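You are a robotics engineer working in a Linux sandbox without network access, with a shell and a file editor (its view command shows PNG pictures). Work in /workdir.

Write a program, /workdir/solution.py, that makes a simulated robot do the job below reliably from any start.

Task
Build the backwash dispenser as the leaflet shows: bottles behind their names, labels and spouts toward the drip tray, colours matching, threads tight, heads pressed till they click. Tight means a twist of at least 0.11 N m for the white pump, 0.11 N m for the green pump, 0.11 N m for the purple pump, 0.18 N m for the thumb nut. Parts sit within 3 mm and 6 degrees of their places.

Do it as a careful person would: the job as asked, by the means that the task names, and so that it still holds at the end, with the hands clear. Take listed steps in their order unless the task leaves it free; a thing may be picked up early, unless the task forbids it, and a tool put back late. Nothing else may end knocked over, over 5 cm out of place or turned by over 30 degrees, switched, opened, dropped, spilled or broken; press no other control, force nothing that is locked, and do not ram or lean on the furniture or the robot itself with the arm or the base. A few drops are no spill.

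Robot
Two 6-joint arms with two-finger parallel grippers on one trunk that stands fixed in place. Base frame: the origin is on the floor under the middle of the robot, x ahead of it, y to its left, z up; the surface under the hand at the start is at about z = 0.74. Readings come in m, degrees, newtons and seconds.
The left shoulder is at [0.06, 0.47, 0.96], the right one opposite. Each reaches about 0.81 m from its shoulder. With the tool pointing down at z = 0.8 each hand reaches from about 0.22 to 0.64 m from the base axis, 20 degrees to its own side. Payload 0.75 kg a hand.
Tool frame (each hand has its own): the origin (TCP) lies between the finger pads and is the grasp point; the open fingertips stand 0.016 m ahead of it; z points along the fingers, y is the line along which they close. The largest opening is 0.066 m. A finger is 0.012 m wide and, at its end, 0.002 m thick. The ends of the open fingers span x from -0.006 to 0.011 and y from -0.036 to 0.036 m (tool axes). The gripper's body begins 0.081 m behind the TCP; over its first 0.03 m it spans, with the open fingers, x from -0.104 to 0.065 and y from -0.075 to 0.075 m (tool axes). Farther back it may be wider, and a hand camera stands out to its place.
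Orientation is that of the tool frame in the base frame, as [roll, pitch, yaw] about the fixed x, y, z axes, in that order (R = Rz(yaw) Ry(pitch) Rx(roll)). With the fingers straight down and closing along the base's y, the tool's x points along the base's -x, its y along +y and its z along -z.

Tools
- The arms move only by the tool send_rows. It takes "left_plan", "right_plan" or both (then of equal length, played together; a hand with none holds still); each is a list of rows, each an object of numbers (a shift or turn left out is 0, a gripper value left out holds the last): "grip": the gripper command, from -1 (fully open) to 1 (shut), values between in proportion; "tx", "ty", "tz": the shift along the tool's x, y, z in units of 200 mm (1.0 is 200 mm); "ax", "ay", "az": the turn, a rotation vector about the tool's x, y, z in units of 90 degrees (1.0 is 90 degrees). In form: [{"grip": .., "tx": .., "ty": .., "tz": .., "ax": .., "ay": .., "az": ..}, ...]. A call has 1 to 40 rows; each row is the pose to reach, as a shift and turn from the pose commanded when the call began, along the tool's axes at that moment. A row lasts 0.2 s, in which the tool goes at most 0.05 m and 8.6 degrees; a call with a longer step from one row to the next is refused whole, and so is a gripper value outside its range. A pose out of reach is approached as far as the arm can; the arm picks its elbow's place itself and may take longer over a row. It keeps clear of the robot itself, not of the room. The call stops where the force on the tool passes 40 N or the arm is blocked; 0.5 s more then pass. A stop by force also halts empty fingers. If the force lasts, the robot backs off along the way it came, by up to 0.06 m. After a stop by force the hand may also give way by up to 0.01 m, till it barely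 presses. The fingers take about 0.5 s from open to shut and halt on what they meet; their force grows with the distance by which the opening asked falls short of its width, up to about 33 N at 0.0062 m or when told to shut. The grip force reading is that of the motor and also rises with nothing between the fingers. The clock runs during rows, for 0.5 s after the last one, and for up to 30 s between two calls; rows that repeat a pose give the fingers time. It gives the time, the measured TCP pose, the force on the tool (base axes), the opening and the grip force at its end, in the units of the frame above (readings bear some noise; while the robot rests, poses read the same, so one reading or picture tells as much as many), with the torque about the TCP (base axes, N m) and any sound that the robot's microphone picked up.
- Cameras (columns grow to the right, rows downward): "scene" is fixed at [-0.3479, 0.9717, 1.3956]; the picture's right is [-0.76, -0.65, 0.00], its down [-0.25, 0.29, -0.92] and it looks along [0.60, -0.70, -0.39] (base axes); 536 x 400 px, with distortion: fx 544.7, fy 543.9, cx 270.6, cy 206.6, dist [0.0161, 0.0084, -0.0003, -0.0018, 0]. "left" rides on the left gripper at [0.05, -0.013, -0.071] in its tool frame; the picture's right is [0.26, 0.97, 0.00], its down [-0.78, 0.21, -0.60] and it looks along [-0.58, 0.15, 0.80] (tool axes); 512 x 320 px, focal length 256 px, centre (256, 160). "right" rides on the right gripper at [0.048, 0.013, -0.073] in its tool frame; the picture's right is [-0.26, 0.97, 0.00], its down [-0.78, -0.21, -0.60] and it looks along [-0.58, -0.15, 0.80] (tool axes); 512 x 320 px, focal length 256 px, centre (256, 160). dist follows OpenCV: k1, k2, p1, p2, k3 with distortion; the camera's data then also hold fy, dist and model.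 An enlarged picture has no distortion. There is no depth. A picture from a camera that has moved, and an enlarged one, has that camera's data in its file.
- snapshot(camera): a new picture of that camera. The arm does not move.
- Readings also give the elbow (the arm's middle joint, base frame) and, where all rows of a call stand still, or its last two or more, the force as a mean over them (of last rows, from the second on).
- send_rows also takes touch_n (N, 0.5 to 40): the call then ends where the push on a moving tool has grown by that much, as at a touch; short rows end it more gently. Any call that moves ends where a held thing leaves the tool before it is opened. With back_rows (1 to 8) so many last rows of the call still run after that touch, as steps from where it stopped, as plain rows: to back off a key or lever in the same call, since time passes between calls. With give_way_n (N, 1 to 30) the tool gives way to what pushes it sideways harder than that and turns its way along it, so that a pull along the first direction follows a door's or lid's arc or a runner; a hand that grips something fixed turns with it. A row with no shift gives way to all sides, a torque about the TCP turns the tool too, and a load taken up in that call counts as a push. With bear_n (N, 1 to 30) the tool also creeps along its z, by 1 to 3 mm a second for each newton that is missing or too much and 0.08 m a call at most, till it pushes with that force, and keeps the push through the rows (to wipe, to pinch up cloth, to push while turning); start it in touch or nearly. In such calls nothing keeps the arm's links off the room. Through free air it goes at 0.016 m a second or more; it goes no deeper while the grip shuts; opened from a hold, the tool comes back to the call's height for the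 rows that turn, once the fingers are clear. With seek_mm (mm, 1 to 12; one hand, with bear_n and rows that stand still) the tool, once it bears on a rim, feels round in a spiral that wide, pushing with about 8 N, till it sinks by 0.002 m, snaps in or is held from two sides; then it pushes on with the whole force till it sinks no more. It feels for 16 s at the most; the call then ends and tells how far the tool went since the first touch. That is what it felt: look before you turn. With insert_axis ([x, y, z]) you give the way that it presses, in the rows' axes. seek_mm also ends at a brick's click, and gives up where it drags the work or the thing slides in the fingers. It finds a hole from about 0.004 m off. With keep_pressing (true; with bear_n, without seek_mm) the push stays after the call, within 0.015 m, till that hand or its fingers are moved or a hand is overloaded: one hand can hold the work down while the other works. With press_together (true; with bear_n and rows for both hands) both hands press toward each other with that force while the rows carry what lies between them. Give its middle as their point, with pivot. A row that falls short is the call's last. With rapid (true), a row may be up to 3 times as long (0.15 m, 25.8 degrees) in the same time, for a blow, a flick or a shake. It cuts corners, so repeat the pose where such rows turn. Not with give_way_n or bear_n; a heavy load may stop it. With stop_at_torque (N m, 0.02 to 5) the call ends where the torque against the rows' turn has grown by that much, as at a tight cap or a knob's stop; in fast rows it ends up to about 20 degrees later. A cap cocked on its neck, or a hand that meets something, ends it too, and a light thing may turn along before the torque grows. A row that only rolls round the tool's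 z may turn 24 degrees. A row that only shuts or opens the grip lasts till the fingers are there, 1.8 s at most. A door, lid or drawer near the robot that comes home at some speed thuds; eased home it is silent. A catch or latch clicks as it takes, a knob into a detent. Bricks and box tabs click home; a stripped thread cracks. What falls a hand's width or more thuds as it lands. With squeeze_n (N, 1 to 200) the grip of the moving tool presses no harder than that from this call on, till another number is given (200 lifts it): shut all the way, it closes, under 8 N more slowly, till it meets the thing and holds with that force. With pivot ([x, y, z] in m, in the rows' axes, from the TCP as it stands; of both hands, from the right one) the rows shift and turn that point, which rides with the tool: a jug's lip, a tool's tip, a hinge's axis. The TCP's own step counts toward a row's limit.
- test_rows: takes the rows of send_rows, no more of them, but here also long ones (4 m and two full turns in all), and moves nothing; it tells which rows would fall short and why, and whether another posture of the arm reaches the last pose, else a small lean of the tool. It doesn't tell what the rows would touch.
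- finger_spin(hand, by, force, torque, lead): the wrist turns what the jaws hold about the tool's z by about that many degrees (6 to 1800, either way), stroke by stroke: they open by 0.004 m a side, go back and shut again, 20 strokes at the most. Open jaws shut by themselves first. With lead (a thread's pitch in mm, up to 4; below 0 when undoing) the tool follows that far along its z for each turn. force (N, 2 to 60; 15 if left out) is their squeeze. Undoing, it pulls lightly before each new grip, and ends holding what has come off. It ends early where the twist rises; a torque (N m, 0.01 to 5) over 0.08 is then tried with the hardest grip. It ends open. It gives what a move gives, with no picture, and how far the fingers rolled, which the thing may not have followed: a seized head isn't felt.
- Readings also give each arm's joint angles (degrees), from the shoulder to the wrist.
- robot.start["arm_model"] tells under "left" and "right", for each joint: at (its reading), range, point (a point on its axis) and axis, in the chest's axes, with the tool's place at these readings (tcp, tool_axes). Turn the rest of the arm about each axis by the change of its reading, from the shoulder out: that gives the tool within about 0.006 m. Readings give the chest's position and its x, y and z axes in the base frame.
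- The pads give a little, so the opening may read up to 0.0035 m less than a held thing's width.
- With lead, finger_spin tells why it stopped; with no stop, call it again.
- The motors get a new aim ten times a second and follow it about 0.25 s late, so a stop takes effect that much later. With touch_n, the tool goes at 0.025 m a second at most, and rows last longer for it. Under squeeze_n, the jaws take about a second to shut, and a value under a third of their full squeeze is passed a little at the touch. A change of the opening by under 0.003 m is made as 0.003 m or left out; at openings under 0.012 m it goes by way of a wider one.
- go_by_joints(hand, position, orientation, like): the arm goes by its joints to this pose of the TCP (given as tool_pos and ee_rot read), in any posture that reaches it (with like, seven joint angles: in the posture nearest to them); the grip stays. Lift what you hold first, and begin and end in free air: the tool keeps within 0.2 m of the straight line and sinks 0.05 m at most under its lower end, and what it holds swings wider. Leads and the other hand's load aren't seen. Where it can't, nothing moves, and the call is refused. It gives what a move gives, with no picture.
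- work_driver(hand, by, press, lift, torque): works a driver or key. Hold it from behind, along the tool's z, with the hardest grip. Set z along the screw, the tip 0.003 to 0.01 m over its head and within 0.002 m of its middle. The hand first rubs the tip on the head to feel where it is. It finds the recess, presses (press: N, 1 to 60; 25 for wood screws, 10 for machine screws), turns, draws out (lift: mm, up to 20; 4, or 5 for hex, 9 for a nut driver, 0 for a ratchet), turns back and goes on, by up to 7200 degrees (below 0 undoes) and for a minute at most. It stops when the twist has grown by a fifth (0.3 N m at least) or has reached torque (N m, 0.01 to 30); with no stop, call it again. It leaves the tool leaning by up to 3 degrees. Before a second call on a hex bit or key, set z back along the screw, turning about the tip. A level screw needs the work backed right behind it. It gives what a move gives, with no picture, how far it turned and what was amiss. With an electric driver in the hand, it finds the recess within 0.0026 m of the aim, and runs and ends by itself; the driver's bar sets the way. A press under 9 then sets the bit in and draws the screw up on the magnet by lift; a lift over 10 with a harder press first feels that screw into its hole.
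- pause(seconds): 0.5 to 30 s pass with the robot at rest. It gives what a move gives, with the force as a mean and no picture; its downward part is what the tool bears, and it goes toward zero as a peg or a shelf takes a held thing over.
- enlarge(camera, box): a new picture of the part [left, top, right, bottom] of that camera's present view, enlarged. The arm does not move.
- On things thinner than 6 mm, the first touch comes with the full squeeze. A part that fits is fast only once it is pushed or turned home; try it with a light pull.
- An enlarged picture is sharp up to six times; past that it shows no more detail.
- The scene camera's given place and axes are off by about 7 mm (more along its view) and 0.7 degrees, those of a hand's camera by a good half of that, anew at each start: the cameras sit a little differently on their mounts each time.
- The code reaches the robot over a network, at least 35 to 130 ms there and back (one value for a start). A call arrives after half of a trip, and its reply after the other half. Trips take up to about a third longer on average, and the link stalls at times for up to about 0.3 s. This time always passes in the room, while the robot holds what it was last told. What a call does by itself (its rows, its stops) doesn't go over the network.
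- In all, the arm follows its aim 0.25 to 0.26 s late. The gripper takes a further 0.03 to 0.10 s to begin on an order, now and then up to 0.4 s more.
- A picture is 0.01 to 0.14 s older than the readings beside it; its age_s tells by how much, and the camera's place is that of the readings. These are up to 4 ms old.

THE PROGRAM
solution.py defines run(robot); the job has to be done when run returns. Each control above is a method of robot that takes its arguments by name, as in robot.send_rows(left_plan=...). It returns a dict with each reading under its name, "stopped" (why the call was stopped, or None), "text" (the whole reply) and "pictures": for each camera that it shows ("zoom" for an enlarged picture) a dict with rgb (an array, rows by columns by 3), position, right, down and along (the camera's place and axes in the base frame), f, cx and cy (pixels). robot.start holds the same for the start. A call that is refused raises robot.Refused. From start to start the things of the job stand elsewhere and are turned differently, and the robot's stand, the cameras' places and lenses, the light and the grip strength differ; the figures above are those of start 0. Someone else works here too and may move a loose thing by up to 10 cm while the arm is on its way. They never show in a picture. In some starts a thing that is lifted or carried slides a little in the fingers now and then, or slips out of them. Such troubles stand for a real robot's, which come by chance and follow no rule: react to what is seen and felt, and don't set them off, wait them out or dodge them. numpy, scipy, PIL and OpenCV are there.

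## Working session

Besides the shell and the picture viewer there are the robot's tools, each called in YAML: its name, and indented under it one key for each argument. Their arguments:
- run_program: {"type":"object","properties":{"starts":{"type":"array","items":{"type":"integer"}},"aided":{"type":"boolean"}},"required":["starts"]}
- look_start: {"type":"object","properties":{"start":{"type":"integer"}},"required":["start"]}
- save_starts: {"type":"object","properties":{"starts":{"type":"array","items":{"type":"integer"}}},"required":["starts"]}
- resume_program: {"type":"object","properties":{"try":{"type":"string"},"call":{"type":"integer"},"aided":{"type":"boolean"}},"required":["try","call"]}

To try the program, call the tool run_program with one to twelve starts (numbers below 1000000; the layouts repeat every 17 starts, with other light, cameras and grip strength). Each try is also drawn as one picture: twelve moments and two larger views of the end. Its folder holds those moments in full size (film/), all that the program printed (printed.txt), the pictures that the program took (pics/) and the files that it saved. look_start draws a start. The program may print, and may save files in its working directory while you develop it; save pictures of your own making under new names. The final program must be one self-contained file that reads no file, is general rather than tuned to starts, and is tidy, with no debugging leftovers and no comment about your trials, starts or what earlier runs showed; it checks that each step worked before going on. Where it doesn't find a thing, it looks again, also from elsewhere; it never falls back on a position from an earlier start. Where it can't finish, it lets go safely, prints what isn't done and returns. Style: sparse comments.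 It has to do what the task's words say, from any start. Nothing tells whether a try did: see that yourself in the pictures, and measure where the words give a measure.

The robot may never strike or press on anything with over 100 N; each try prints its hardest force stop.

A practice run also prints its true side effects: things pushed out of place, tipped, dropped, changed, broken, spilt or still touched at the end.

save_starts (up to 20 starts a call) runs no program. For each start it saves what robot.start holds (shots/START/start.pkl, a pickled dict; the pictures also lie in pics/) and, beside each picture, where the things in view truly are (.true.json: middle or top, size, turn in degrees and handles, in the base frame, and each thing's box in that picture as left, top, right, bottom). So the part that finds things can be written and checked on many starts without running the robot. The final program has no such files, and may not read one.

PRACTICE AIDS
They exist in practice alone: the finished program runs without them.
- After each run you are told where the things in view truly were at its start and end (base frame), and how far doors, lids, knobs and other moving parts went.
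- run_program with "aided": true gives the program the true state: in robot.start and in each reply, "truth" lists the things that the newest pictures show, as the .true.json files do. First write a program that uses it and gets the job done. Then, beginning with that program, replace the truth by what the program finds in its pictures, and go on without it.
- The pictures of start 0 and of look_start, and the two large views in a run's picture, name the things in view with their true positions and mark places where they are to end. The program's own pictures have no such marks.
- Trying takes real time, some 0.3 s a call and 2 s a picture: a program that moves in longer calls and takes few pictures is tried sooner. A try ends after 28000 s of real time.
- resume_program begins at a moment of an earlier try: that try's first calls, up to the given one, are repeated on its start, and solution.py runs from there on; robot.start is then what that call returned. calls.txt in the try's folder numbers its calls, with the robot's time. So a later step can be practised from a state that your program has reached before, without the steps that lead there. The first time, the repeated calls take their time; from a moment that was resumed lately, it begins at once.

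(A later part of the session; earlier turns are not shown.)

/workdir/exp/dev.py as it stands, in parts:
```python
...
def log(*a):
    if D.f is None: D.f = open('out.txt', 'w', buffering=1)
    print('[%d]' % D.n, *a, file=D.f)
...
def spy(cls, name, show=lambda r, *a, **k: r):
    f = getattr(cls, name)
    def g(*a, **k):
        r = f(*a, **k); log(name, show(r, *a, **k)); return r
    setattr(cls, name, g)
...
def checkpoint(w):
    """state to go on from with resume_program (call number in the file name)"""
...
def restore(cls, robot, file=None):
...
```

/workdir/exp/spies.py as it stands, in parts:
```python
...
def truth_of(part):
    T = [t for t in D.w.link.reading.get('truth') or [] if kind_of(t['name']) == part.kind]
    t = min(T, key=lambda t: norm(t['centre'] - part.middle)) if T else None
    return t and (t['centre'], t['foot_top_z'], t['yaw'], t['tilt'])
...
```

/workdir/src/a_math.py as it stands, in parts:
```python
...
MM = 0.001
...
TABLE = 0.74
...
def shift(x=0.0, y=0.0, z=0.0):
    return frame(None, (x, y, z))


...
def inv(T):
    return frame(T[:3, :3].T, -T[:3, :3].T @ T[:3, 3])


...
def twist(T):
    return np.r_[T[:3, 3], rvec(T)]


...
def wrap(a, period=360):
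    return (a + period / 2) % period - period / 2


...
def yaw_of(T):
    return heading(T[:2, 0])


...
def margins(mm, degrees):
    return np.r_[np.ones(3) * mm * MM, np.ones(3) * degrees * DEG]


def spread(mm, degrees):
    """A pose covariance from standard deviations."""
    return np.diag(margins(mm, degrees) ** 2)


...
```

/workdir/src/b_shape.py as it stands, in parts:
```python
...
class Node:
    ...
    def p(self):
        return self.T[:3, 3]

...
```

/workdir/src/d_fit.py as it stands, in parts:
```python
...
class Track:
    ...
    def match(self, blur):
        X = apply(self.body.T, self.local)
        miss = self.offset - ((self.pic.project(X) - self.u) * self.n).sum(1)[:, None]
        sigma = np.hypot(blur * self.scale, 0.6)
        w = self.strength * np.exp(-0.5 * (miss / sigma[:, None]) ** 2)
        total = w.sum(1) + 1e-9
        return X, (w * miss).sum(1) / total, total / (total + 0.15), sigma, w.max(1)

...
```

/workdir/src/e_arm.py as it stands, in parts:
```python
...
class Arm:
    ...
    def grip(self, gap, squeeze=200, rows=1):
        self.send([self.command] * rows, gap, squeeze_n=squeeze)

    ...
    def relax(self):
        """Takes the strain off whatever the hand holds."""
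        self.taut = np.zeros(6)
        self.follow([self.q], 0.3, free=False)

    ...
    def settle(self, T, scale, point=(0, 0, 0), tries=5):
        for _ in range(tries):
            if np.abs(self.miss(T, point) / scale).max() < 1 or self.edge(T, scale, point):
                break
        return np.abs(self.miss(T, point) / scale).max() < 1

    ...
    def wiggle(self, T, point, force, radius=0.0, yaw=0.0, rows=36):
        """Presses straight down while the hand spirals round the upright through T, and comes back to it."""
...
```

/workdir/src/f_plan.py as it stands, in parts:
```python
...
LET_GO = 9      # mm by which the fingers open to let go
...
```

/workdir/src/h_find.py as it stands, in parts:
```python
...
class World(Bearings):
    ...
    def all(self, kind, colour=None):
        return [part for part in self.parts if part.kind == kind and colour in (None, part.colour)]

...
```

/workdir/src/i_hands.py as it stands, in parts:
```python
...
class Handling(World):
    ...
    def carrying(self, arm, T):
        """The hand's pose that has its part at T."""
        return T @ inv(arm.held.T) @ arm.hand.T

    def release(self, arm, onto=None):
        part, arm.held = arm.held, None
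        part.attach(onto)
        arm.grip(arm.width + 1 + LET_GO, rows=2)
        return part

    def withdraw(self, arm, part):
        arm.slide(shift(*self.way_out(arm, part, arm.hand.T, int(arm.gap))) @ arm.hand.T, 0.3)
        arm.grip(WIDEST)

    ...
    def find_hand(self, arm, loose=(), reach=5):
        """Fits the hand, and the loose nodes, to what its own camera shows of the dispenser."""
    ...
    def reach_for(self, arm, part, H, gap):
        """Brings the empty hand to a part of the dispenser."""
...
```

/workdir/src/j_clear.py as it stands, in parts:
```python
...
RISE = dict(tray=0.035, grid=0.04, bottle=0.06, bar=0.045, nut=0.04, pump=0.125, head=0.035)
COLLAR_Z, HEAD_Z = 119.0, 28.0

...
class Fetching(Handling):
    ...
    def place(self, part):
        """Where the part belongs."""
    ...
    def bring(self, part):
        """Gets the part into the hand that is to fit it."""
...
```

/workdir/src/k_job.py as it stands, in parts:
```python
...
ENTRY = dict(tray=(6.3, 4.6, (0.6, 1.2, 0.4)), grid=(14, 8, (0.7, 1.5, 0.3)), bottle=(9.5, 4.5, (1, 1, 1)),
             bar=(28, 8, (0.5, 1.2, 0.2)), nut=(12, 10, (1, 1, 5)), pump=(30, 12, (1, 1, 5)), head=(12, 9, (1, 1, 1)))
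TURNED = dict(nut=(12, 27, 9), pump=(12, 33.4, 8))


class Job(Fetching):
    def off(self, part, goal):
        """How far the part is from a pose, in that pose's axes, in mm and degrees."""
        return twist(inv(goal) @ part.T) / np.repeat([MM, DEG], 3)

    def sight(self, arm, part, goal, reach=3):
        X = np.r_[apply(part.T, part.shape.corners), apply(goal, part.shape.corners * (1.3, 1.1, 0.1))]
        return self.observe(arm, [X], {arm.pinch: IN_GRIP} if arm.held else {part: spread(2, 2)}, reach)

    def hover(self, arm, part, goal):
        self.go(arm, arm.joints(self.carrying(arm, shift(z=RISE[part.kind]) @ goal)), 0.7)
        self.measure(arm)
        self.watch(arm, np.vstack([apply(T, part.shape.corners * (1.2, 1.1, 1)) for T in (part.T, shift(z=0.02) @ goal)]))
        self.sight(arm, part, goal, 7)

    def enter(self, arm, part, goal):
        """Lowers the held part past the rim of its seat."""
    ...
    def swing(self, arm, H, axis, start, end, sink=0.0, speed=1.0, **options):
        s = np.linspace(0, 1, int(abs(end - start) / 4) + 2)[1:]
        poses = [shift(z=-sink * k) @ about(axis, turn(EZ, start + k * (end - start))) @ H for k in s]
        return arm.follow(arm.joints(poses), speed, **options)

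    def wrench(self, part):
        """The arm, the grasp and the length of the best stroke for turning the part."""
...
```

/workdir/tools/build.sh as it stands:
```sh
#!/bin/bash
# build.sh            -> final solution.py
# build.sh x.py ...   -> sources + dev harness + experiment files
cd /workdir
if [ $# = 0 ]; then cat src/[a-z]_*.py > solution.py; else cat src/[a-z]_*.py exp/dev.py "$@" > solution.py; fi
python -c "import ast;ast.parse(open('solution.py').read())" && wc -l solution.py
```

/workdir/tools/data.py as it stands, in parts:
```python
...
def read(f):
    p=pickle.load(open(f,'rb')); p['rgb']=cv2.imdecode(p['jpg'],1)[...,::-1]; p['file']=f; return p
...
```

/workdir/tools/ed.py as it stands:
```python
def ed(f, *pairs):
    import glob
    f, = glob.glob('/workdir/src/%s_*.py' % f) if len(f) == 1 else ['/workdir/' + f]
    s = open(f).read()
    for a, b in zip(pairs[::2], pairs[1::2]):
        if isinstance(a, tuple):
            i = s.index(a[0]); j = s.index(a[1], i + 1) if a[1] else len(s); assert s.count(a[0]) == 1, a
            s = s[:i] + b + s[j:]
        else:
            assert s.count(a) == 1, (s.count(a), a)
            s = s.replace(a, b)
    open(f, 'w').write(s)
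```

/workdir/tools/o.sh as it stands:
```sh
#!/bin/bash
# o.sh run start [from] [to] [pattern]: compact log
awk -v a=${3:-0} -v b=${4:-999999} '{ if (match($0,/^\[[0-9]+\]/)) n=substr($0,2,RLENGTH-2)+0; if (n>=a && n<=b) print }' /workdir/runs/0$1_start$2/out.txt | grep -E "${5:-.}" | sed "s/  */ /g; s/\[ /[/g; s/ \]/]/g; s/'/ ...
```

```bash
cd /workdir && W=200 tools/o.sh 26 39 0 999 'S sq|wrench|\*'; tools/o.sh 26 39 0 440 'find'
```

```text
[409] wrench (nut, left, lean 25, np.int64(135), ([-37., 51., 46., 21., 79., -80.]), array([-21., 50., 47., -28., 78., 79.]))
[420] S sq 12 turned 99 [0.573, 0.165, 0.87] 0 z 122.1 miss [-0.2 1.1 0. 0.1] [-5.1 1. 0.4] [0.08 -0.17 0.08] 26.7 9.9
[427] S sq 12 turned 133.0 [0.573, 0.165, 0.87] 0 z 121.7 miss [-0.2 -0.9 1. -0.5] [-5.4 1.2 -0.3] [-0.04 -0.16 0.11] 27.4 9.6
[432] S sq 12 turned 136.0 [0.573, 0.165, 0.869] 0 z 121.3 miss [-0.4 -0. 1.1 -0.1] [-8. 2.7 -0.6] [0.05 -0.15 0.04] 26.7 10.1
[437] S sq 12 turned 133.0 [0.573, 0.165, 0.869] 0 z 120.8 miss [-0.2 0.6 -0.2 -0.3] [-7.7 1.9 1.8] [0.08 -0.09 0.09] 27.3 9.5
[442] S sq 12 turned 136.0 [0.573, 0.165, 0.868] 0 z 120.4 miss [0.2 0.2 1.4 -0.2] [-5.7 1.4 -2.4] [0.04 -0.09 0.09] 26.7 9.7
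[447] S sq 12 turned 123.0 [0.573, 0.165, 0.868] 0 z 120.1 miss [-0.2 -1.1 0.2 -0.4] [-5.5 2.3 0.] [0.04 -0.09 0.06] 26.7 9.7
[452] S sq 12 turned 134.0 [0.573, 0.165, 0.868] 0 z 119.7 miss [-0.6 -0.1 0.9 -0.] [-6.9 3.2 0.7] [-0.04 -0.13 0.07] 27.4 10.4
[457] S sq 12 turned 134.0 [0.573, 0.165, 0.867] 0 z 119.3 miss [-0.3 -0.6 0.2 -0.4] [-6.4 2.2 -1.2] [-0.05 -0.15 0.11] 26.7 9.7
[463] S sq 12 turned 134.0 [0.573, 0.165, 0.867] 0 z 118.9 miss [-0.2 -0.5 1. -0.3] [-6.1 1.5 -0.6] [0.02 -0.18 0.09] 27.4 10.0
[468] S sq 12 turned 136.0 [0.573, 0.165, 0.867] 0 z 118.5 miss [-0.4 0.3 0.7 -0.1] [-7.5 2.1 0.9] [0.07 -0.08 0.1] 26.7 10.0
[473] S sq 12 turned 134.0 [0.573, 0.165, 0.866] 0 z 118.1 miss [-0.7 -0.3 0.8 -0.3] [-7.5 2.8 -0.4] [0.06 -0.13 0.09] 27.4 9.5
[478] S sq 12 turned 136.0 [0.573, 0.165, 0.866] 0 z 117.8 miss [-0.4 0. 0.8 0.1] [-8.1 2.8 -0.9] [0.04 -0.07 0.07] 26.7 9.5
[483] S sq 12 turned 132.0 [0.573, 0.165, 0.866] 0 z 117.4 miss [-0.4 -0.9 0.2 0.1] [-4.1 1. 1.] [-0.05 -0.12 0.08] 27.3 10.2
[490] S sq 12 turned 138.0 [0.573, 0.165, 0.865] 0 z 117.0 miss [-0.3 -0.1 -0.3 -0.] [-7.7 1.6 -0.5] [-0.02 -0.21 0.09] 26.7 10.0
[495] S sq 12 turned 133.0 [0.573, 0.165, 0.865] 0 z 116.6 miss [-0.5 -0.1 0.6 -0.3] [-8.8 2.8 0.3] [0.08 -0.18 0.06] 27.4 10.1
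[500] S sq 12 turned 112.0 [0.573, 0.165, 0.864] 0 z 116.2 miss [-0.8 -1.1 0.6 0.2] [-5.8 2.3 -0.8] [0.02 -0.03 0.11] 26.9 10.4
[505] S sq 12 turned 1.0 [0.573, 0.165, 0.864] 0 z 116.0 miss [-1. -2.1 0.2 -0.2] [-6.7 2.9 0.8] [0.05 -0.07 0.14] 27.0 10.0
[510] * send_rows stopped in row 19 (left hand): the held thing left the tool; the commanded pose is now the measured one None
[510] S sq 12 turned 1.0 [0.567, 0.167, 0.864] 0 z 115.9 miss [4.4 16.8 -8. -12.3] [2.9 -0.8 0.7] [0.05 0.06 -0.01] 0.0 6.2
[517] S sq 5 turned 1.0 [0.567, 0.167, 0.864] 0 z 115.7 miss [-0.4 -5.6 0.5 -1.] [-5.1 3.7 4.6] [0.01 -0.1 0.08] 27.3 5.2
[524] S sq 8 turned 0.0 [0.566, 0.167, 0.864] 0 z 115.4 miss [0.2 -4. 2.4 -0.3] [-10.7 3.2 3.6] [0. -0.12 0.06] 27.4 7.4
[531] S sq 12 turned 0.0 [0.566, 0.167, 0.864] 0 z 115.4 miss [-1.4 -7.4 2.1 -0.8] [-7.2 2.9 0.6] [0.07 -0.05 0.11] 27.0 10.2
[538] S sq 16 turned 1.0 [0.566, 0.167, 0.864] 0 z 115.4 miss [-1.3 -3.8 0.7 -0.5] [-8.4 3.1 -1.1] [-0.04 -0.13 0.1] 27.2 14.7
[544] S sq 22 turned 4.0 [0.566, 0.167, 0.864] 0 z 115.6 miss [-1.9 -4.7 0.8 -0.7] [-7.8 3.3 -0.1] [-0.02 -0.23 0.18] 27.2 20.6
[550] * send_rows stopped in row 16 (left hand): the held thing left the tool; the commanded pose is now the measured one None
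[550] S sq 28 turned 4.0 [0.556, 0.171, 0.864] 0 z 115.6 miss [3. 14. -7. -25.1] [0.1 -1.5 0.1] [-0.02 0.02 -0.03] 0.0 20.2
[557] * send_rows stopped in row 6 (left hand): the held thing left the tool; the commanded pose is now the measured one None
[557] S sq 200 turned 2.0 [0.558, 0.169, 0.864] 0 z 116.1 miss [-8.7 -6.4 -6. -100.4] [-2.9 2.7 -0.2] [-0.06 -0.04 -0.02] 0.0 23.5
 reply = getattr(self.robot, name)(**arguments)
 return arm.follow(arm.joints(poses), speed, **options)
 stopped = self.send(poses[:-1] + [fine[-1]] * (1 + rest), **options)
 reply = self.link.call(send_rows, **{self.name + _plan: rows}, **options)
 r = _call(self, name, **a)
[412] find_hand ([1.81 5.62 -0.98] mm [0.03 0.1 -0.3] deg, nut 0.76/17 bar 0.68/11)
[414] find_hand ([0.52 0.23 -0.22] mm [0.1 0.09 -0.33] deg, nut 0.85/17 bar 0.87/12)
[416] find_hand ([0.14 -0.47 0.43] mm [0.05 -0.01 -0.14] deg, nut 0.90/17 bar 0.86/11)
[423] find_hand ([0.17 0.27 0.02] mm [0.03 -0. -0.08] deg, nut 0.90/17 bar 0.83/11)
[430] find_hand ([0.07 -0.14 0.3] mm [-0. -0.04 -0.02] deg, nut 0.91/16 bar 0.88/10)
[435] find_hand ([-0.17 0.21 -0.08] mm [0.01 -0.03 -0.05] deg, nut 0.91/17 bar 0.88/10)
[440] find_hand ([0.34 -0.19 -0.2] mm [-0.01 -0.05 -0.01] deg, nut 0.92/16 bottle 0.88/8 bar 0.87/11)
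```

```bash
cd /workdir
cat > exp/e13.py <<'E'
def screw(w, part, extra):
    arm, G, arc = w.wrench(part); gap = int(TURNED[part.kind][1] + LET_GO)
    def H(): return shift(*part.p) @ G
    w.reach_for(arm, part, H(), gap); last = truth_of(part)[2]; extra = list(extra); stuck = False
    for k in range(50):
        if stuck and not extra: break
        sq, tq, sp, a = (200, extra.pop(0), 0.2, 25) if stuck else (10, 0.08, 1, arc)
        w.find_hand(arm, {part: spread((0.2, 0.2, 1), 0.01)})
        arm.settle(H(), margins(1.5, 2), tries=2)
        arm.grip(0, sq); t0 = arm.torque[2]; H0 = arm.hand.T
        st = w.swing(arm, shift(z=-MM) @ H(), part.p, 0, -a, speed=sp, free=False, stop_at_torque=tq)
        t = truth_of(part); turned = wrap(last - t[2]); last = t[2]; went = yaw_of(arm.hand.T @ inv(H0))
        log('S', sq, tq, bool(st), 'turned', turned, 'hand %.1f' % went, t[0], t[3], 'z %.1f' % ((part.p[2] - TABLE) / MM), arm.force, t0, arm.torque, '%.1f' % arm.gap, w.link.reading[arm.name + '_grasp_force'])
        arm.grip(gap)
        w.swing(arm, H(), part.p, went, 0)
        if not stuck and turned < arc / 2: stuck = True; checkpoint(w)
    w.withdraw(arm, part); checkpoint(w)
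@guarded
def run(robot):
    w = restore(Job, robot, '/workdir/runs/024_start39/state00593.pkl')
    screw(w, w.all('pump', 'white')[0], (0.11, 0.15, 0.2, 0.2, 0.3, 0.4, 0.5, 0.6, 0.8))
    screw(w, w.all('nut')[1], (0.11, 0.15, 0.2, 0.2, 0.3, 0.4, 0.5, 0.6, 0.8))
E
tools/build.sh exp/spies.py exp/e13.py
```

```text
2319 solution.py
```

resume_program:
  try: "024_start39"
  call: 593
  aided: true

```text
start 39: the program ran to its end; ended at 1216 s after 286 calls; force stops 0; side effects: none; picture: runs/027_start39/film.png
truly, at the start (base frame, m): shampoo refill bottle middle [0.489, 0.361, 0.802], turned -104.0 degrees; conditioner refill bottle middle [0.412, 0.49, 0.802], turned -46.0 degrees; toner refill bottle middle [0.504, 0.281, 0.802], turned -77.0 degrees; locking bar middle [0.627, 0.368, 0.758], turned -90.0 degrees; drip tray middle [0.339, -0.11, 0.749], turned -80.0 degrees; drip grid middle [0.346, 0.184, 0.755], turned -99.0 degrees; white pump middle [0.656, -0.515, 0.755], turned -65.0 degrees; white pump head middle [0.414, -0.29, 0.749], turned -56.0 degrees; green pump middle [0.645, 0.09, 0.755], turned 112.0 degrees; green pump head middle [0.485, -0.429, 0.749], turned 4.0 degrees; purple pump middle [0.408, -0.001, 0.755], turned 93.0 degrees; purple pump head middle [0.553, -0.152, 0.749], turned -85.0 degrees; thumb nut middle [0.42, -0.209, 0.748], turned -56.0 degrees; thumb nut middle [0.364, -0.398, 0.748], turned 87.0 degrees; dispenser stand middle [0.537, 0.038, 0.804], turned -88.0 degrees; pump holder middle [0.627, -0.303, 0.796], turned -83.0 degrees
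truly, at the end (base frame, m): shampoo refill bottle middle [0.574, 0.106, 0.814], turned -89.0 degrees; conditioner refill bottle middle [0.576, 0.036, 0.814], turned -89.0 degrees; toner refill bottle middle [0.577, -0.033, 0.814], turned -90.0 degrees; locking bar middle [0.575, 0.036, 0.852], turned -89.0 degrees; drip tray middle [0.516, 0.034, 0.761], turned -89.0 degrees; drip grid middle [0.516, 0.033, 0.771], turned -89.0 degrees; white pump middle [0.574, 0.106, 0.833], turned 152.0 degrees; white pump head middle [0.414, -0.29, 0.749], turned -56.0 degrees; green pump middle [0.576, 0.036, 0.839], turned 94.0 degrees; green pump head middle [0.485, -0.429, 0.749], turned 4.0 degrees; purple pump middle [0.577, -0.033, 0.839], turned 172.0 degrees; purple pump head middle [0.553, -0.152, 0.749], turned -85.0 degrees; thumb nut middle [0.573, 0.164, 0.87], turned -25.0 degrees; thumb nut middle [0.579, -0.092, 0.864], turned -24.0 degrees; pump holder middle [0.627, -0.303, 0.796], turned -83.0 degrees; dispenser stand middle [0.54, 0.035, 0.804], turned -89.0 degrees
```

```bash
cd /workdir && W=200 tools/o.sh 27 39 0 999 ' S |wrench'; W=250 tools/o.sh 27 39 0 999 '\*' | sed 's/^[^ ]* //; s/row [0-9]*/row/' | sort | uniq -c
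```

```text
[593] wrench (white pump, left, lean 35, np.int64(110), ([-43., 52., 47., 30., 68., -72.]), array([-24., 53., 44., -37., 71., 74.]))
[603] S 10 0.08 False turned 109.0 hand -110.6 [0.575, 0.109, 0.839] 1 z 127.6 [-7. 3.2 -0.8] -0.02 [0.03 -0.17 0.06] 33.5 8.8
[608] S 10 0.08 False turned 110.0 hand -110.7 [0.574, 0.107, 0.838] 0 z 126.7 [-6.4 2.8 -0.2] 0.03 [-0.02 -0.1 0.08] 32.8 8.8
[613] S 10 0.08 False turned 111.0 hand -110.6 [0.575, 0.106, 0.837] 1 z 125.9 [-7.7 2.6 0.8] 0.06 [0.01 -0.07 0.11] 33.3 8.5
[618] S 10 0.08 False turned 111.0 hand -110.8 [0.574, 0.106, 0.836] 0 z 125.6 [-7.7 3.4 1.3] 0.06 [-0.06 0.09 0.04] 33.5 8.8
[624] S 10 0.08 False turned 109.0 hand -110.4 [0.574, 0.107, 0.835] 0 z 124.6 [-5.8 1.9 -0.3] 0.05 [-0.01 -0.14 0.09] 32.6 9.5
[630] S 10 0.08 False turned 110.0 hand -110.3 [0.574, 0.107, 0.834] 0 z 123.3 [-1.1 0.9 0.1] -0.01 [0.06 0.13 0.01] 33.2 9.1
[636] S 10 0.08 True turned 28.0 hand -42.5 [0.573, 0.108, 0.834] 1 z 122.7 [-2.7 2.6 0.2] 0.04 [-0.05 -0.06 -0.09] 32.5 8.5
[643] S 200 0.11 True turned 1.0 hand -1.2 [0.574, 0.106, 0.835] 1 z 122.0 [-6.3 4.9 -1.3] 0.05 [-0.04 0. -0.03] 32.6 32.7
[650] S 200 0.15 True turned 1.0 hand -2.3 [0.574, 0.108, 0.834] 1 z 122.3 [-3.7 3.3 0.4] -0.04 [-0.16 -0.16 -0.01] 32.6 33.0
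[656] S 200 0.2 True turned 1.0 hand -0.4 [0.574, 0.107, 0.835] 0 z 122.1 [-4.6 5.2 -1.] -0.04 [-0.08 -0.07 -0.07] 32.9 33.2
[661] S 200 0.2 True turned 5.0 hand -14.7 [0.572, 0.107, 0.834] 1 z 122.2 [-3. 2.6 -1.7] 0.08 [-0.24 -0.2 0.] 32.1 30.6
[668] S 200 0.3 True turned 0.0 hand -1.2 [0.575, 0.107, 0.835] 1 z 122.3 [-4.2 4.2 -0.7] 0.11 [-0.16 -0.03 -0.03] 32.9 32.7
[673] S 200 0.4 True turned 0.0 hand -2.0 [0.574, 0.107, 0.835] 0 z 122.1 [-4.7 4.2 -2.5] 0.01 [-0.17 -0.17 -0.02] 32.8 32.5
[680] S 200 0.5 False turned 1.0 hand -24.3 [0.573, 0.108, 0.834] 1 z 121.9 [5.7 -4.5 0.2] 0.02 [0.13 0.08 0.57] 31.9 33.0
[685] S 200 0.6 False turned 0.0 hand -23.9 [0.573, 0.107, 0.834] 1 z 122.2 [5.7 -6.1 -0.4] -0.06 [-0.02 0.04 0.55] 32.1 29.8
[690] S 200 0.8 False turned 0.0 hand -24.2 [0.572, 0.108, 0.834] 2 z 122.0 [8. -6.9 -1.2] -0.05 [-0.02 0. 0.56] 32.1 29.8
[694] wrench (nut, right, lean 35, np.int64(90), ([27., 51., 48., 34., 62., -60.]), array([44., 51., 48., -29., 62., 68.]))
[704] S 10 0.08 False turned 84.0 hand -89.6 [0.578, -0.091, 0.87] 0 z 121.9 [-5.9 -6.3 -0.1] 0.05 [0.13 -0.01 0.08] 26.7 10.2
[711] S 10 0.08 False turned 90.0 hand -89.7 [0.578, -0.091, 0.87] 0 z 121.7 [-6.5 -6.5 1.2] -0.04 [0.08 0. 0.05] 26.7 9.1
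[716] S 10 0.08 False turned 90.0 hand -89.6 [0.578, -0.091, 0.87] 0 z 121.4 [-4.2 -6.8 2.3] 0.07 [0.09 -0.05 0.04] 26.7 9.0
[721] S 10 0.08 False turned 90.0 hand -89.6 [0.578, -0.091, 0.869] 0 z 121.2 [-4.6 -6.6 1.3] -0.06 [0.08 0.02 0.09] 26.7 9.5
[726] S 10 0.08 False turned 89.0 hand -90.0 [0.578, -0.091, 0.869] 0 z 120.9 [-5.1 -6.8 1.6] 0.04 [0.11 0.01 0.08] 26.7 8.6
[731] S 10 0.08 False turned 91.0 hand -89.5 [0.578, -0.091, 0.869] 0 z 120.7 [-4.6 -5.3 1.7] -0.02 [0.12 -0.02 0.08] 26.7 8.3
[736] S 10 0.08 False turned 89.0 hand -89.3 [0.578, -0.091, 0.869] 0 z 120.5 [-4.8 -6. 0.8] 0.01 [0.09 0. 0.07] 26.7 7.8
[741] S 10 0.08 False turned 90.0 hand -89.5 [0.578, -0.091, 0.868] 0 z 120.2 [-7. -8.1 3.] -0.01 [0.11 0.06 0.05] 26.7 8.2
[746] S 10 0.08 False turned 91.0 hand -90.4 [0.578, -0.091, 0.868] 0 z 119.9 [-5.6 -6.1 1.1] 0.04 [0.07 0.04 0.07] 26.7 10.2
[751] S 10 0.08 False turned 89.0 hand -89.3 [0.578, -0.091, 0.868] 0 z 119.7 [-5.1 -6.2 2.7] -0.09 [0.04 0.05 0.06] 26.7 9.7
[756] S 10 0.08 False turned 91.0 hand -89.9 [0.578, -0.091, 0.868] 0 z 119.4 [-5.5 -6.4 1.8] -0.01 [0.03 -0.01 0.09] 26.7 9.2
[761] S 10 0.08 False turned 89.0 hand -90.4 [0.578, -0.091, 0.867] 0 z 119.2 [-8.1 -7.4 3.] -0.03 [0.06 0.04 0.06] 26.7 9.2
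[766] S 10 0.08 False turned 91.0 hand -90.1 [0.578, -0.091, 0.867] 0 z 118.9 [-3.3 -5.6 -0.4] 0.03 [0.15 -0.01 0.05] 26.7 9.7
[771] S 10 0.08 False turned 90.0 hand -89.6 [0.578, -0.091, 0.867] 0 z 118.8 [-4.7 -5.6 0.8] -0.03 [0.1 -0.01 0.04] 26.7 8.9
[776] S 10 0.08 False turned 90.0 hand -89.8 [0.578, -0.091, 0.867] 0 z 118.5 [-3. -4.8 0.7] 0.02 [0.09 -0.03 0.03] 26.7 8.6
[781] S 10 0.08 False turned 90.0 hand -89.6 [0.578, -0.091, 0.866] 0 z 118.3 [-5.9 -6.1 1.3] -0.04 [0.11 -0.02 0.1] 26.7 7.6
[786] S 10 0.08 False turned 90.0 hand -90.0 [0.578, -0.091, 0.866] 0 z 118.0 [-2.7 -4. -0.4] 0.03 [0.1 -0.08 0.08] 26.7 8.2
[791] S 10 0.08 False turned 90.0 hand -89.5 [0.578, -0.091, 0.866] 0 z 117.8 [-2.9 -3.7 1.] 0.01 [0.1 -0.02 0.09] 26.7 9.3
[796] S 10 0.08 False turned 89.0 hand -89.4 [0.578, -0.091, 0.866] 0 z 117.5 [-4.5 -5.3 1.8] -0.03 [0.08 -0.05 0.08] 26.7 9.4
[801] S 10 0.08 False turned 91.0 hand -90.3 [0.578, -0.091, 0.865] 0 z 117.4 [-5.7 -6.7 0.3] 0.02 [0.12 -0.02 0.09] 26.7 9.4
[806] S 10 0.08 False turned 90.0 hand -89.6 [0.578, -0.091, 0.865] 0 z 117.1 [-5.1 -5.3 1.1] 0.04 [-0.02 0.05 0.08] 26.7 7.3
[811] S 10 0.08 False turned 89.0 hand -89.5 [0.578, -0.091, 0.865] 0 z 116.9 [-5. -6.9 2.6] -0.05 [0.07 0.01 0.06] 26.7 8.3
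[816] S 10 0.08 False turned 91.0 hand -90.5 [0.578, -0.091, 0.865] 0 z 116.7 [-5.6 -5.9 1.5] 0.08 [0.09 0.01 0.06] 26.7 8.6
[821] S 10 0.08 True turned 56.0 hand -87.7 [0.578, -0.091, 0.864] 0 z 116.5 [3. 4.4 3.6] 0.07 [-0.14 0.04 -0.1] 26.9 10.3
[828] S 10 0.08 True turned 0.0 hand -1.3 [0.578, -0.091, 0.864] 0 z 116.5 [-2.1 -0.3 -1.7] 0.01 [-0.05 -0.1 0.] 27.2 8.6
[833] S 200 0.11 True turned 1.0 hand -0.9 [0.578, -0.091, 0.864] 0 z 116.4 [-0.7 0.6 -1.2] 0.13 [0. 0.04 -0.16] 26.3 33.1
[838] S 200 0.15 True turned 1.0 hand -1.0 [0.578, -0.091, 0.864] 0 z 116.3 [-1. 0.3 -1.7] 0.1 [-0.02 0.01 -0.23] 26.3 33.2
[844] S 200 0.2 True turned 2.0 hand -1.4 [0.578, -0.091, 0.864] 0 z 116.4 [-2.8 0.3 -3.6] 0.11 [-0.02 0. -0.24] 26.2 32.3
[850] S 200 0.2 True turned 1.0 hand -0.9 [0.579, -0.091, 0.864] 0 z 116.4 [-2.6 0. -2.9] 0.0 [0.05 -0.09 -0.34] 26.2 33.6
[855] S 200 0.3 True turned 1.0 hand -1.6 [0.578, -0.092, 0.864] 0 z 116.5 [-2.1 -0.5 -3.6] -0.09 [-0.07 0.06 -0.27] 26.2 33.1
[860] S 200 0.4 True turned 5.0 hand -8.8 [0.579, -0.092, 0.864] 0 z 116.4 [-1.4 -0.4 -4.2] -0.12 [0.22 -0.03 -0.14] 26.2 33.2
[865] S 200 0.5 False turned 5.0 hand -24.5 [0.579, -0.092, 0.864] 0 z 116.5 [6.2 2.7 1.2] -0.05 [0.03 0.11 0.31] 26.7 33.2
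[870] S 200 0.6 False turned 1.0 hand -25.0 [0.579, -0.092, 0.864] 0 z 116.5 [6.6 3.2 -0.7] -0.08 [0.05 0.09 0.33] 26.7 33.0
[875] S 200 0.8 False turned 2.0 hand -24.7 [0.579, -0.092, 0.864] 0 z 116.5 [6.4 3.5 -0.7] -0.07 [0.03 0.12 0.36] 26.7 33.1
      7 * send_rows stopped in row (left hand): the torque grew by the amount asked; the commanded pose is now the measured one None
      8 * send_rows stopped in row (right hand): the torque grew by the amount asked; the commanded pose is now the measured one None
```

```bash
cd /workdir
PYTHONPATH=tools python - <<'E'
from ed import ed
ed('j', "COLLAR_Z, HEAD_Z = 119.0, 28.0", "COLLAR_Z, HEAD_Z = 122.2, 28.0")
ed('k', "pump=(30, 12, (1, 1, 5))", "pump=(14, 10.5, (1, 1, 5))", "TURNED = dict(nut=(12, 27, 9), pump=(12, 33.4, 8))", """TURNED = dict(nut=(12, 27, 9), pump=(12, 33.4, 8))
# The squeeze under which the pads slip at about twice the twist asked for, and that twist.
TIGHT = dict(nut=(200, 0.18), pump=(20, 0.11))
WRIST_FRICTION = 0.08""")
s=open('src/k_job.py').read()+'''
    def screw(self, part):
        """Runs the part down its thread stroke by stroke, then tightens it till the pads slip."""
        arm, G, arc = self.wrench(part)
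        gap, (squeeze, torque), tight = int(TURNED[part.kind][1] + LET_GO), TIGHT[part.kind], []

        def stroke(squeeze, length, speed, **options):
            self.find_hand(arm, {part: spread((0.2, 0.2, 1), 0.01)})
            H = shift(*part.p) @ G
            arm.settle(H, margins(1.5, 2), tries=2)
            arm.grip(0, squeeze)
            stopped = self.swing(arm, shift(z=-MM) @ H, part.p, 0, -length, speed=speed, free=False, **options)
            felt, went = arm.torque[2] - WRIST_FRICTION, yaw_of(arm.hand.T @ inv(H))
            arm.grip(gap)
            self.swing(arm, H, part.p, went, 0)
            return stopped, felt
        self.reach_for(arm, part, shift(*part.p) @ G, gap)
        for _ in range(3600 // arc):
            if stroke(10, arc, 1, stop_at_torque=0.08)[0]:
                tight = [stroke(squeeze, min(arc, 25), 0.2)[1] for _ in range(3)]
                self.note = tight
                if max(tight) > torque:
                    break
        self.withdraw(arm, part)
'''
open('src/k_job.py','w').write(s)
E
cat >> exp/spies.py <<'E'
spy(Job, 'screw', lambda r, w, p: (p, w.note, w.off(p, w.place(p))[:3], truth_of(p)))
E
cat > exp/e13.py <<'E'
import re
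@guarded
def run(robot):
    w = restore(Job, robot, '/workdir/runs/024_start35/state00688.pkl')
    for p in w.all('pump'): w.screw(p)
    checkpoint(w)
    for part in w.all('head'):
        move = w.bring(part); arm, goal = move.arm, move.goal
        w.hover(arm, part, goal); checkpoint(w)
        ENTRY['head'] = (12, 11, (1, 1, 1))
        log('enter', w.enter(arm, part, goal), truth_of(part))
        point = (inv(arm.hand.T) @ part.T)[:3, 3]
        for f in (5, 10, 15, 20, 25, 30):
            arm.wiggle(w.carrying(arm, goal), point, f, rows=5)
            log('P', f, truth_of(part), [l for l in w.link.reading['text'].splitlines() if not re.match(r'(left|right|clock|chest)', l)])
        w.sight(arm, part, goal)
        arm.relax(); w.release(arm, w.stand); w.withdraw(arm, part); w.sight(arm, part, goal); log('P', truth_of(part))
E
tools/build.sh exp/spies.py exp/e13.py
```

```text
2342 solution.py
```

resume_program:
  try: "024_start35"
  call: 688
  aided: true

```text
start 35: the program ran to its end; ended at 1532 s after 430 calls; force stops 0; side effects: bw head toner is still touched; picture: runs/028_start35/film.png
truly, at the start (base frame, m): shampoo refill bottle middle [0.517, 0.447, 0.802], turned -103.0 degrees; conditioner refill bottle middle [0.425, 0.418, 0.802], turned -135.0 degrees; toner refill bottle middle [0.468, 0.329, 0.802], turned -51.0 degrees; locking bar middle [0.606, 0.432, 0.758], turned -86.0 degrees; drip tray middle [0.444, -0.038, 0.749], turned -86.0 degrees; drip grid middle [0.394, 0.212, 0.755], turned -84.0 degrees; white pump middle [0.421, -0.257, 0.752], turned -41.0 degrees; white pump head middle [0.587, -0.234, 0.749], turned -75.0 degrees; green pump middle [0.442, 0.061, 0.761], turned -6.0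 degrees; green pump head middle [0.568, -0.397, 0.749], turned 81.0 degrees; purple pump middle [0.742, -0.227, 0.759], turned -81.0 degrees; purple pump head middle [0.596, -0.179, 0.749], turned -99.0 degrees; thumb nut middle [0.469, -0.178, 0.748], turned 158.0 degrees; thumb nut middle [0.47, -0.368, 0.748], turned -144.0 degrees; dispenser stand middle [0.588, 0.102, 0.804], turned -88.0 degrees
truly, at the end (base frame, m): shampoo refill bottle middle [0.622, 0.173, 0.814], turned -89.0 degrees; conditioner refill bottle middle [0.624, 0.103, 0.814], turned -89.0 degrees; toner refill bottle middle [0.627, 0.033, 0.814], turned -88.0 degrees; locking bar middle [0.624, 0.104, 0.852], turned -87.0 degrees; drip tray middle [0.563, 0.101, 0.761], turned -87.0 degrees; drip grid middle [0.562, 0.1, 0.771], turned 93.0 degrees; white pump middle [0.622, 0.173, 0.833], turned -179.0 degrees; white pump head middle [0.587, -0.234, 0.749], turned -75.0 degrees; green pump middle [0.624, 0.103, 0.833], turned 173.0 degrees; green pump head middle [0.568, -0.397, 0.749], turned 81.0 degrees; purple pump middle [0.627, 0.033, 0.833], turned -106.0 degrees; purple pump head middle [0.611, 0.032, 0.901], turned -88.0 degrees; thumb nut middle [0.619, 0.231, 0.87], turned 142.0 degrees; thumb nut middle [0.629, -0.024, 0.87], turned -53.0 degrees; dispenser stand middle [0.588, 0.102, 0.804], turned -88.0 degrees; pump holder middle [0.7, -0.18, 0.796], turned -85.0 degrees
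<run_path>.Trouble: send_rows was refused: row 1 steps farther than a row can; nothing moved
```

```bash
cd /workdir && W=170 tools/o.sh 28 35 0 9999 ' P |wrench|screw|sight|sink|wiggle|enter|plan|\*|checkp' | sed 's/grasp.*lean/lean/; s/np.float64//g' | head -70
```

```text
[688] wrench (purple pump, left, lean 45, np.int64(20), ([-44., 60., 37., 30., 45., -39.]), array([-39., 55., 45., 5., 35., -3.]))
[870] * send_rows stopped in row 3 (left hand): the torque grew by the amount asked; the commanded pose is now the measured one None
[892] screw (purple pump, [(0.19), (0.12000000000000001), (0.020000000000000004)], ([-0.97, -0.86, -0.38]), ([0.627, 0.033, 0.833], [0.764, 
[892] wrench (green pump, left, lean 30, np.int64(50), ([-38., 58., 33., 20., 63., -35.]), array([-30., 59., 32., -12., 64., 30.]))
[967] * send_rows stopped in row 9 (left hand): the torque grew by the amount asked; the commanded pose is now the measured one None
[988] screw (green pump, [(0.009999999999999995), (0.13), (0.08)], ([-0.13, -0.21, -0.24]), ([0.624, 0.103, 0.833], [0.764, 0.903], 173.0, 0
[988] wrench (white pump, left, lean 40, np.int64(110), ([-40., 54., 46., 43., 68., -79.]), array([-19., 54., 45., -35., 68., 74.]))
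[1027] * send_rows stopped in row 6 (left hand): the torque grew by the amount asked; the commanded pose is now the measured one None
[1049] screw (white pump, [(0.29), (0.2), (0.26999999999999996)], ([-0.34, -0.22, 0.39]), ([0.622, 0.173, 0.833], [0.764, 0.903], -179.0, 0)
[1049] checkpoint 1049
[1049] plan ==== purple head right cost 3.7 relay lean 23/22 q [26. 55. 62. 5. 41. -4.] [58. 52. 69. -24. 57. 92.]
[1065] plan ==== purple head left cost 3.1 direct lean 53/52 q [-47. 53. 82. -83. 32. 113.] [-42. 50. 54. 29. 26. -33.]
[1081] sight [-4.58 2.02 29.69 -0.76 -0.49 0.56] sc 0.88/34 stand 0.87 F [-3.7 4. 0.1] err [-0.3 -0.3 0.2] tilt 1
[1081] checkpoint 1081
[1085] sight [0.71 -0.44 21.32 0.06 -0.97 0.16] sc 0.92/34 stand 0.87 F [-4.4 4.6 -0.6] err [-1. -0.5 -0.3] tilt 1
[1103] sink False [1.4 -1.3 7.9 0.4 0.1 -0.1] [0.7 -2.1 8.3]
[1109] sink False [-0.4 -0.9 7. 0.4 0.3 0.5] [-0.4 -0.8 7.8]
[1112] sight [-0.48 -0.41 6.86 0.78 0.2 0.55] sc 0.93/34 stand 0.89 F [-0.4 -0.8 7.8] err [-1. -0.8 -0.4] tilt 1
[1112] enter True ([0.611, 0.033, 0.907], [0.897, 0.916], -88.0, 1)
[1113] wiggle (([0. , -0.7, 6.4, 0.6, 0.3, -0.2]), array([-3. , 2. , 11.5]))
[1113] P 5 ([0.611, 0.032, 0.906], [0.897, 0.916], -88.0, 1) []
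[1114] wiggle (([0.4, -0.9, 5.7, 0.8, -0. , -0.4]), array([-0.5, 0.1, 16.5]))
[1114] P 10 ([0.611, 0.032, 0.905], [0.896, 0.915], -89.0, 1) []
[1115] wiggle (([-0.4, -0.4, 1.2, 1. , 0.5, -0.2]), array([-0.3, 2.3, 19.9]))
[1115] P 15 ([0.611, 0.033, 0.901], [0.892, 0.911], -88.0, 1) [heard: snap]
[1116] wiggle (([0.1, -0.5, 1.1, 0.9, 0.3, -0.2]), array([-3.5, 2.2, 25.8]))
[1116] P 20 ([0.611, 0.032, 0.901], [0.891, 0.911], -88.0, 1) []
[1117] wiggle (([0.2, -0.6, 1.1, 0.8, 0.5, -0.2]), array([-3.4, 2.1, 30.]))
[1117] P 25 ([0.611, 0.032, 0.901], [0.892, 0.911], -88.0, 0) []
 reply = getattr(self.robot, name)(**arguments)
 arm.wiggle(w.carrying(arm, goal), point, f, rows=5)
 r = f(*a, **k); log(name, show(r, *a, **k)); return r
 File "solution.py", line 983, in wiggle
 reply = self.link.call(send_rows, **{self.name + _plan: rows}, **options)
 r = _call(self, name, **a)
```

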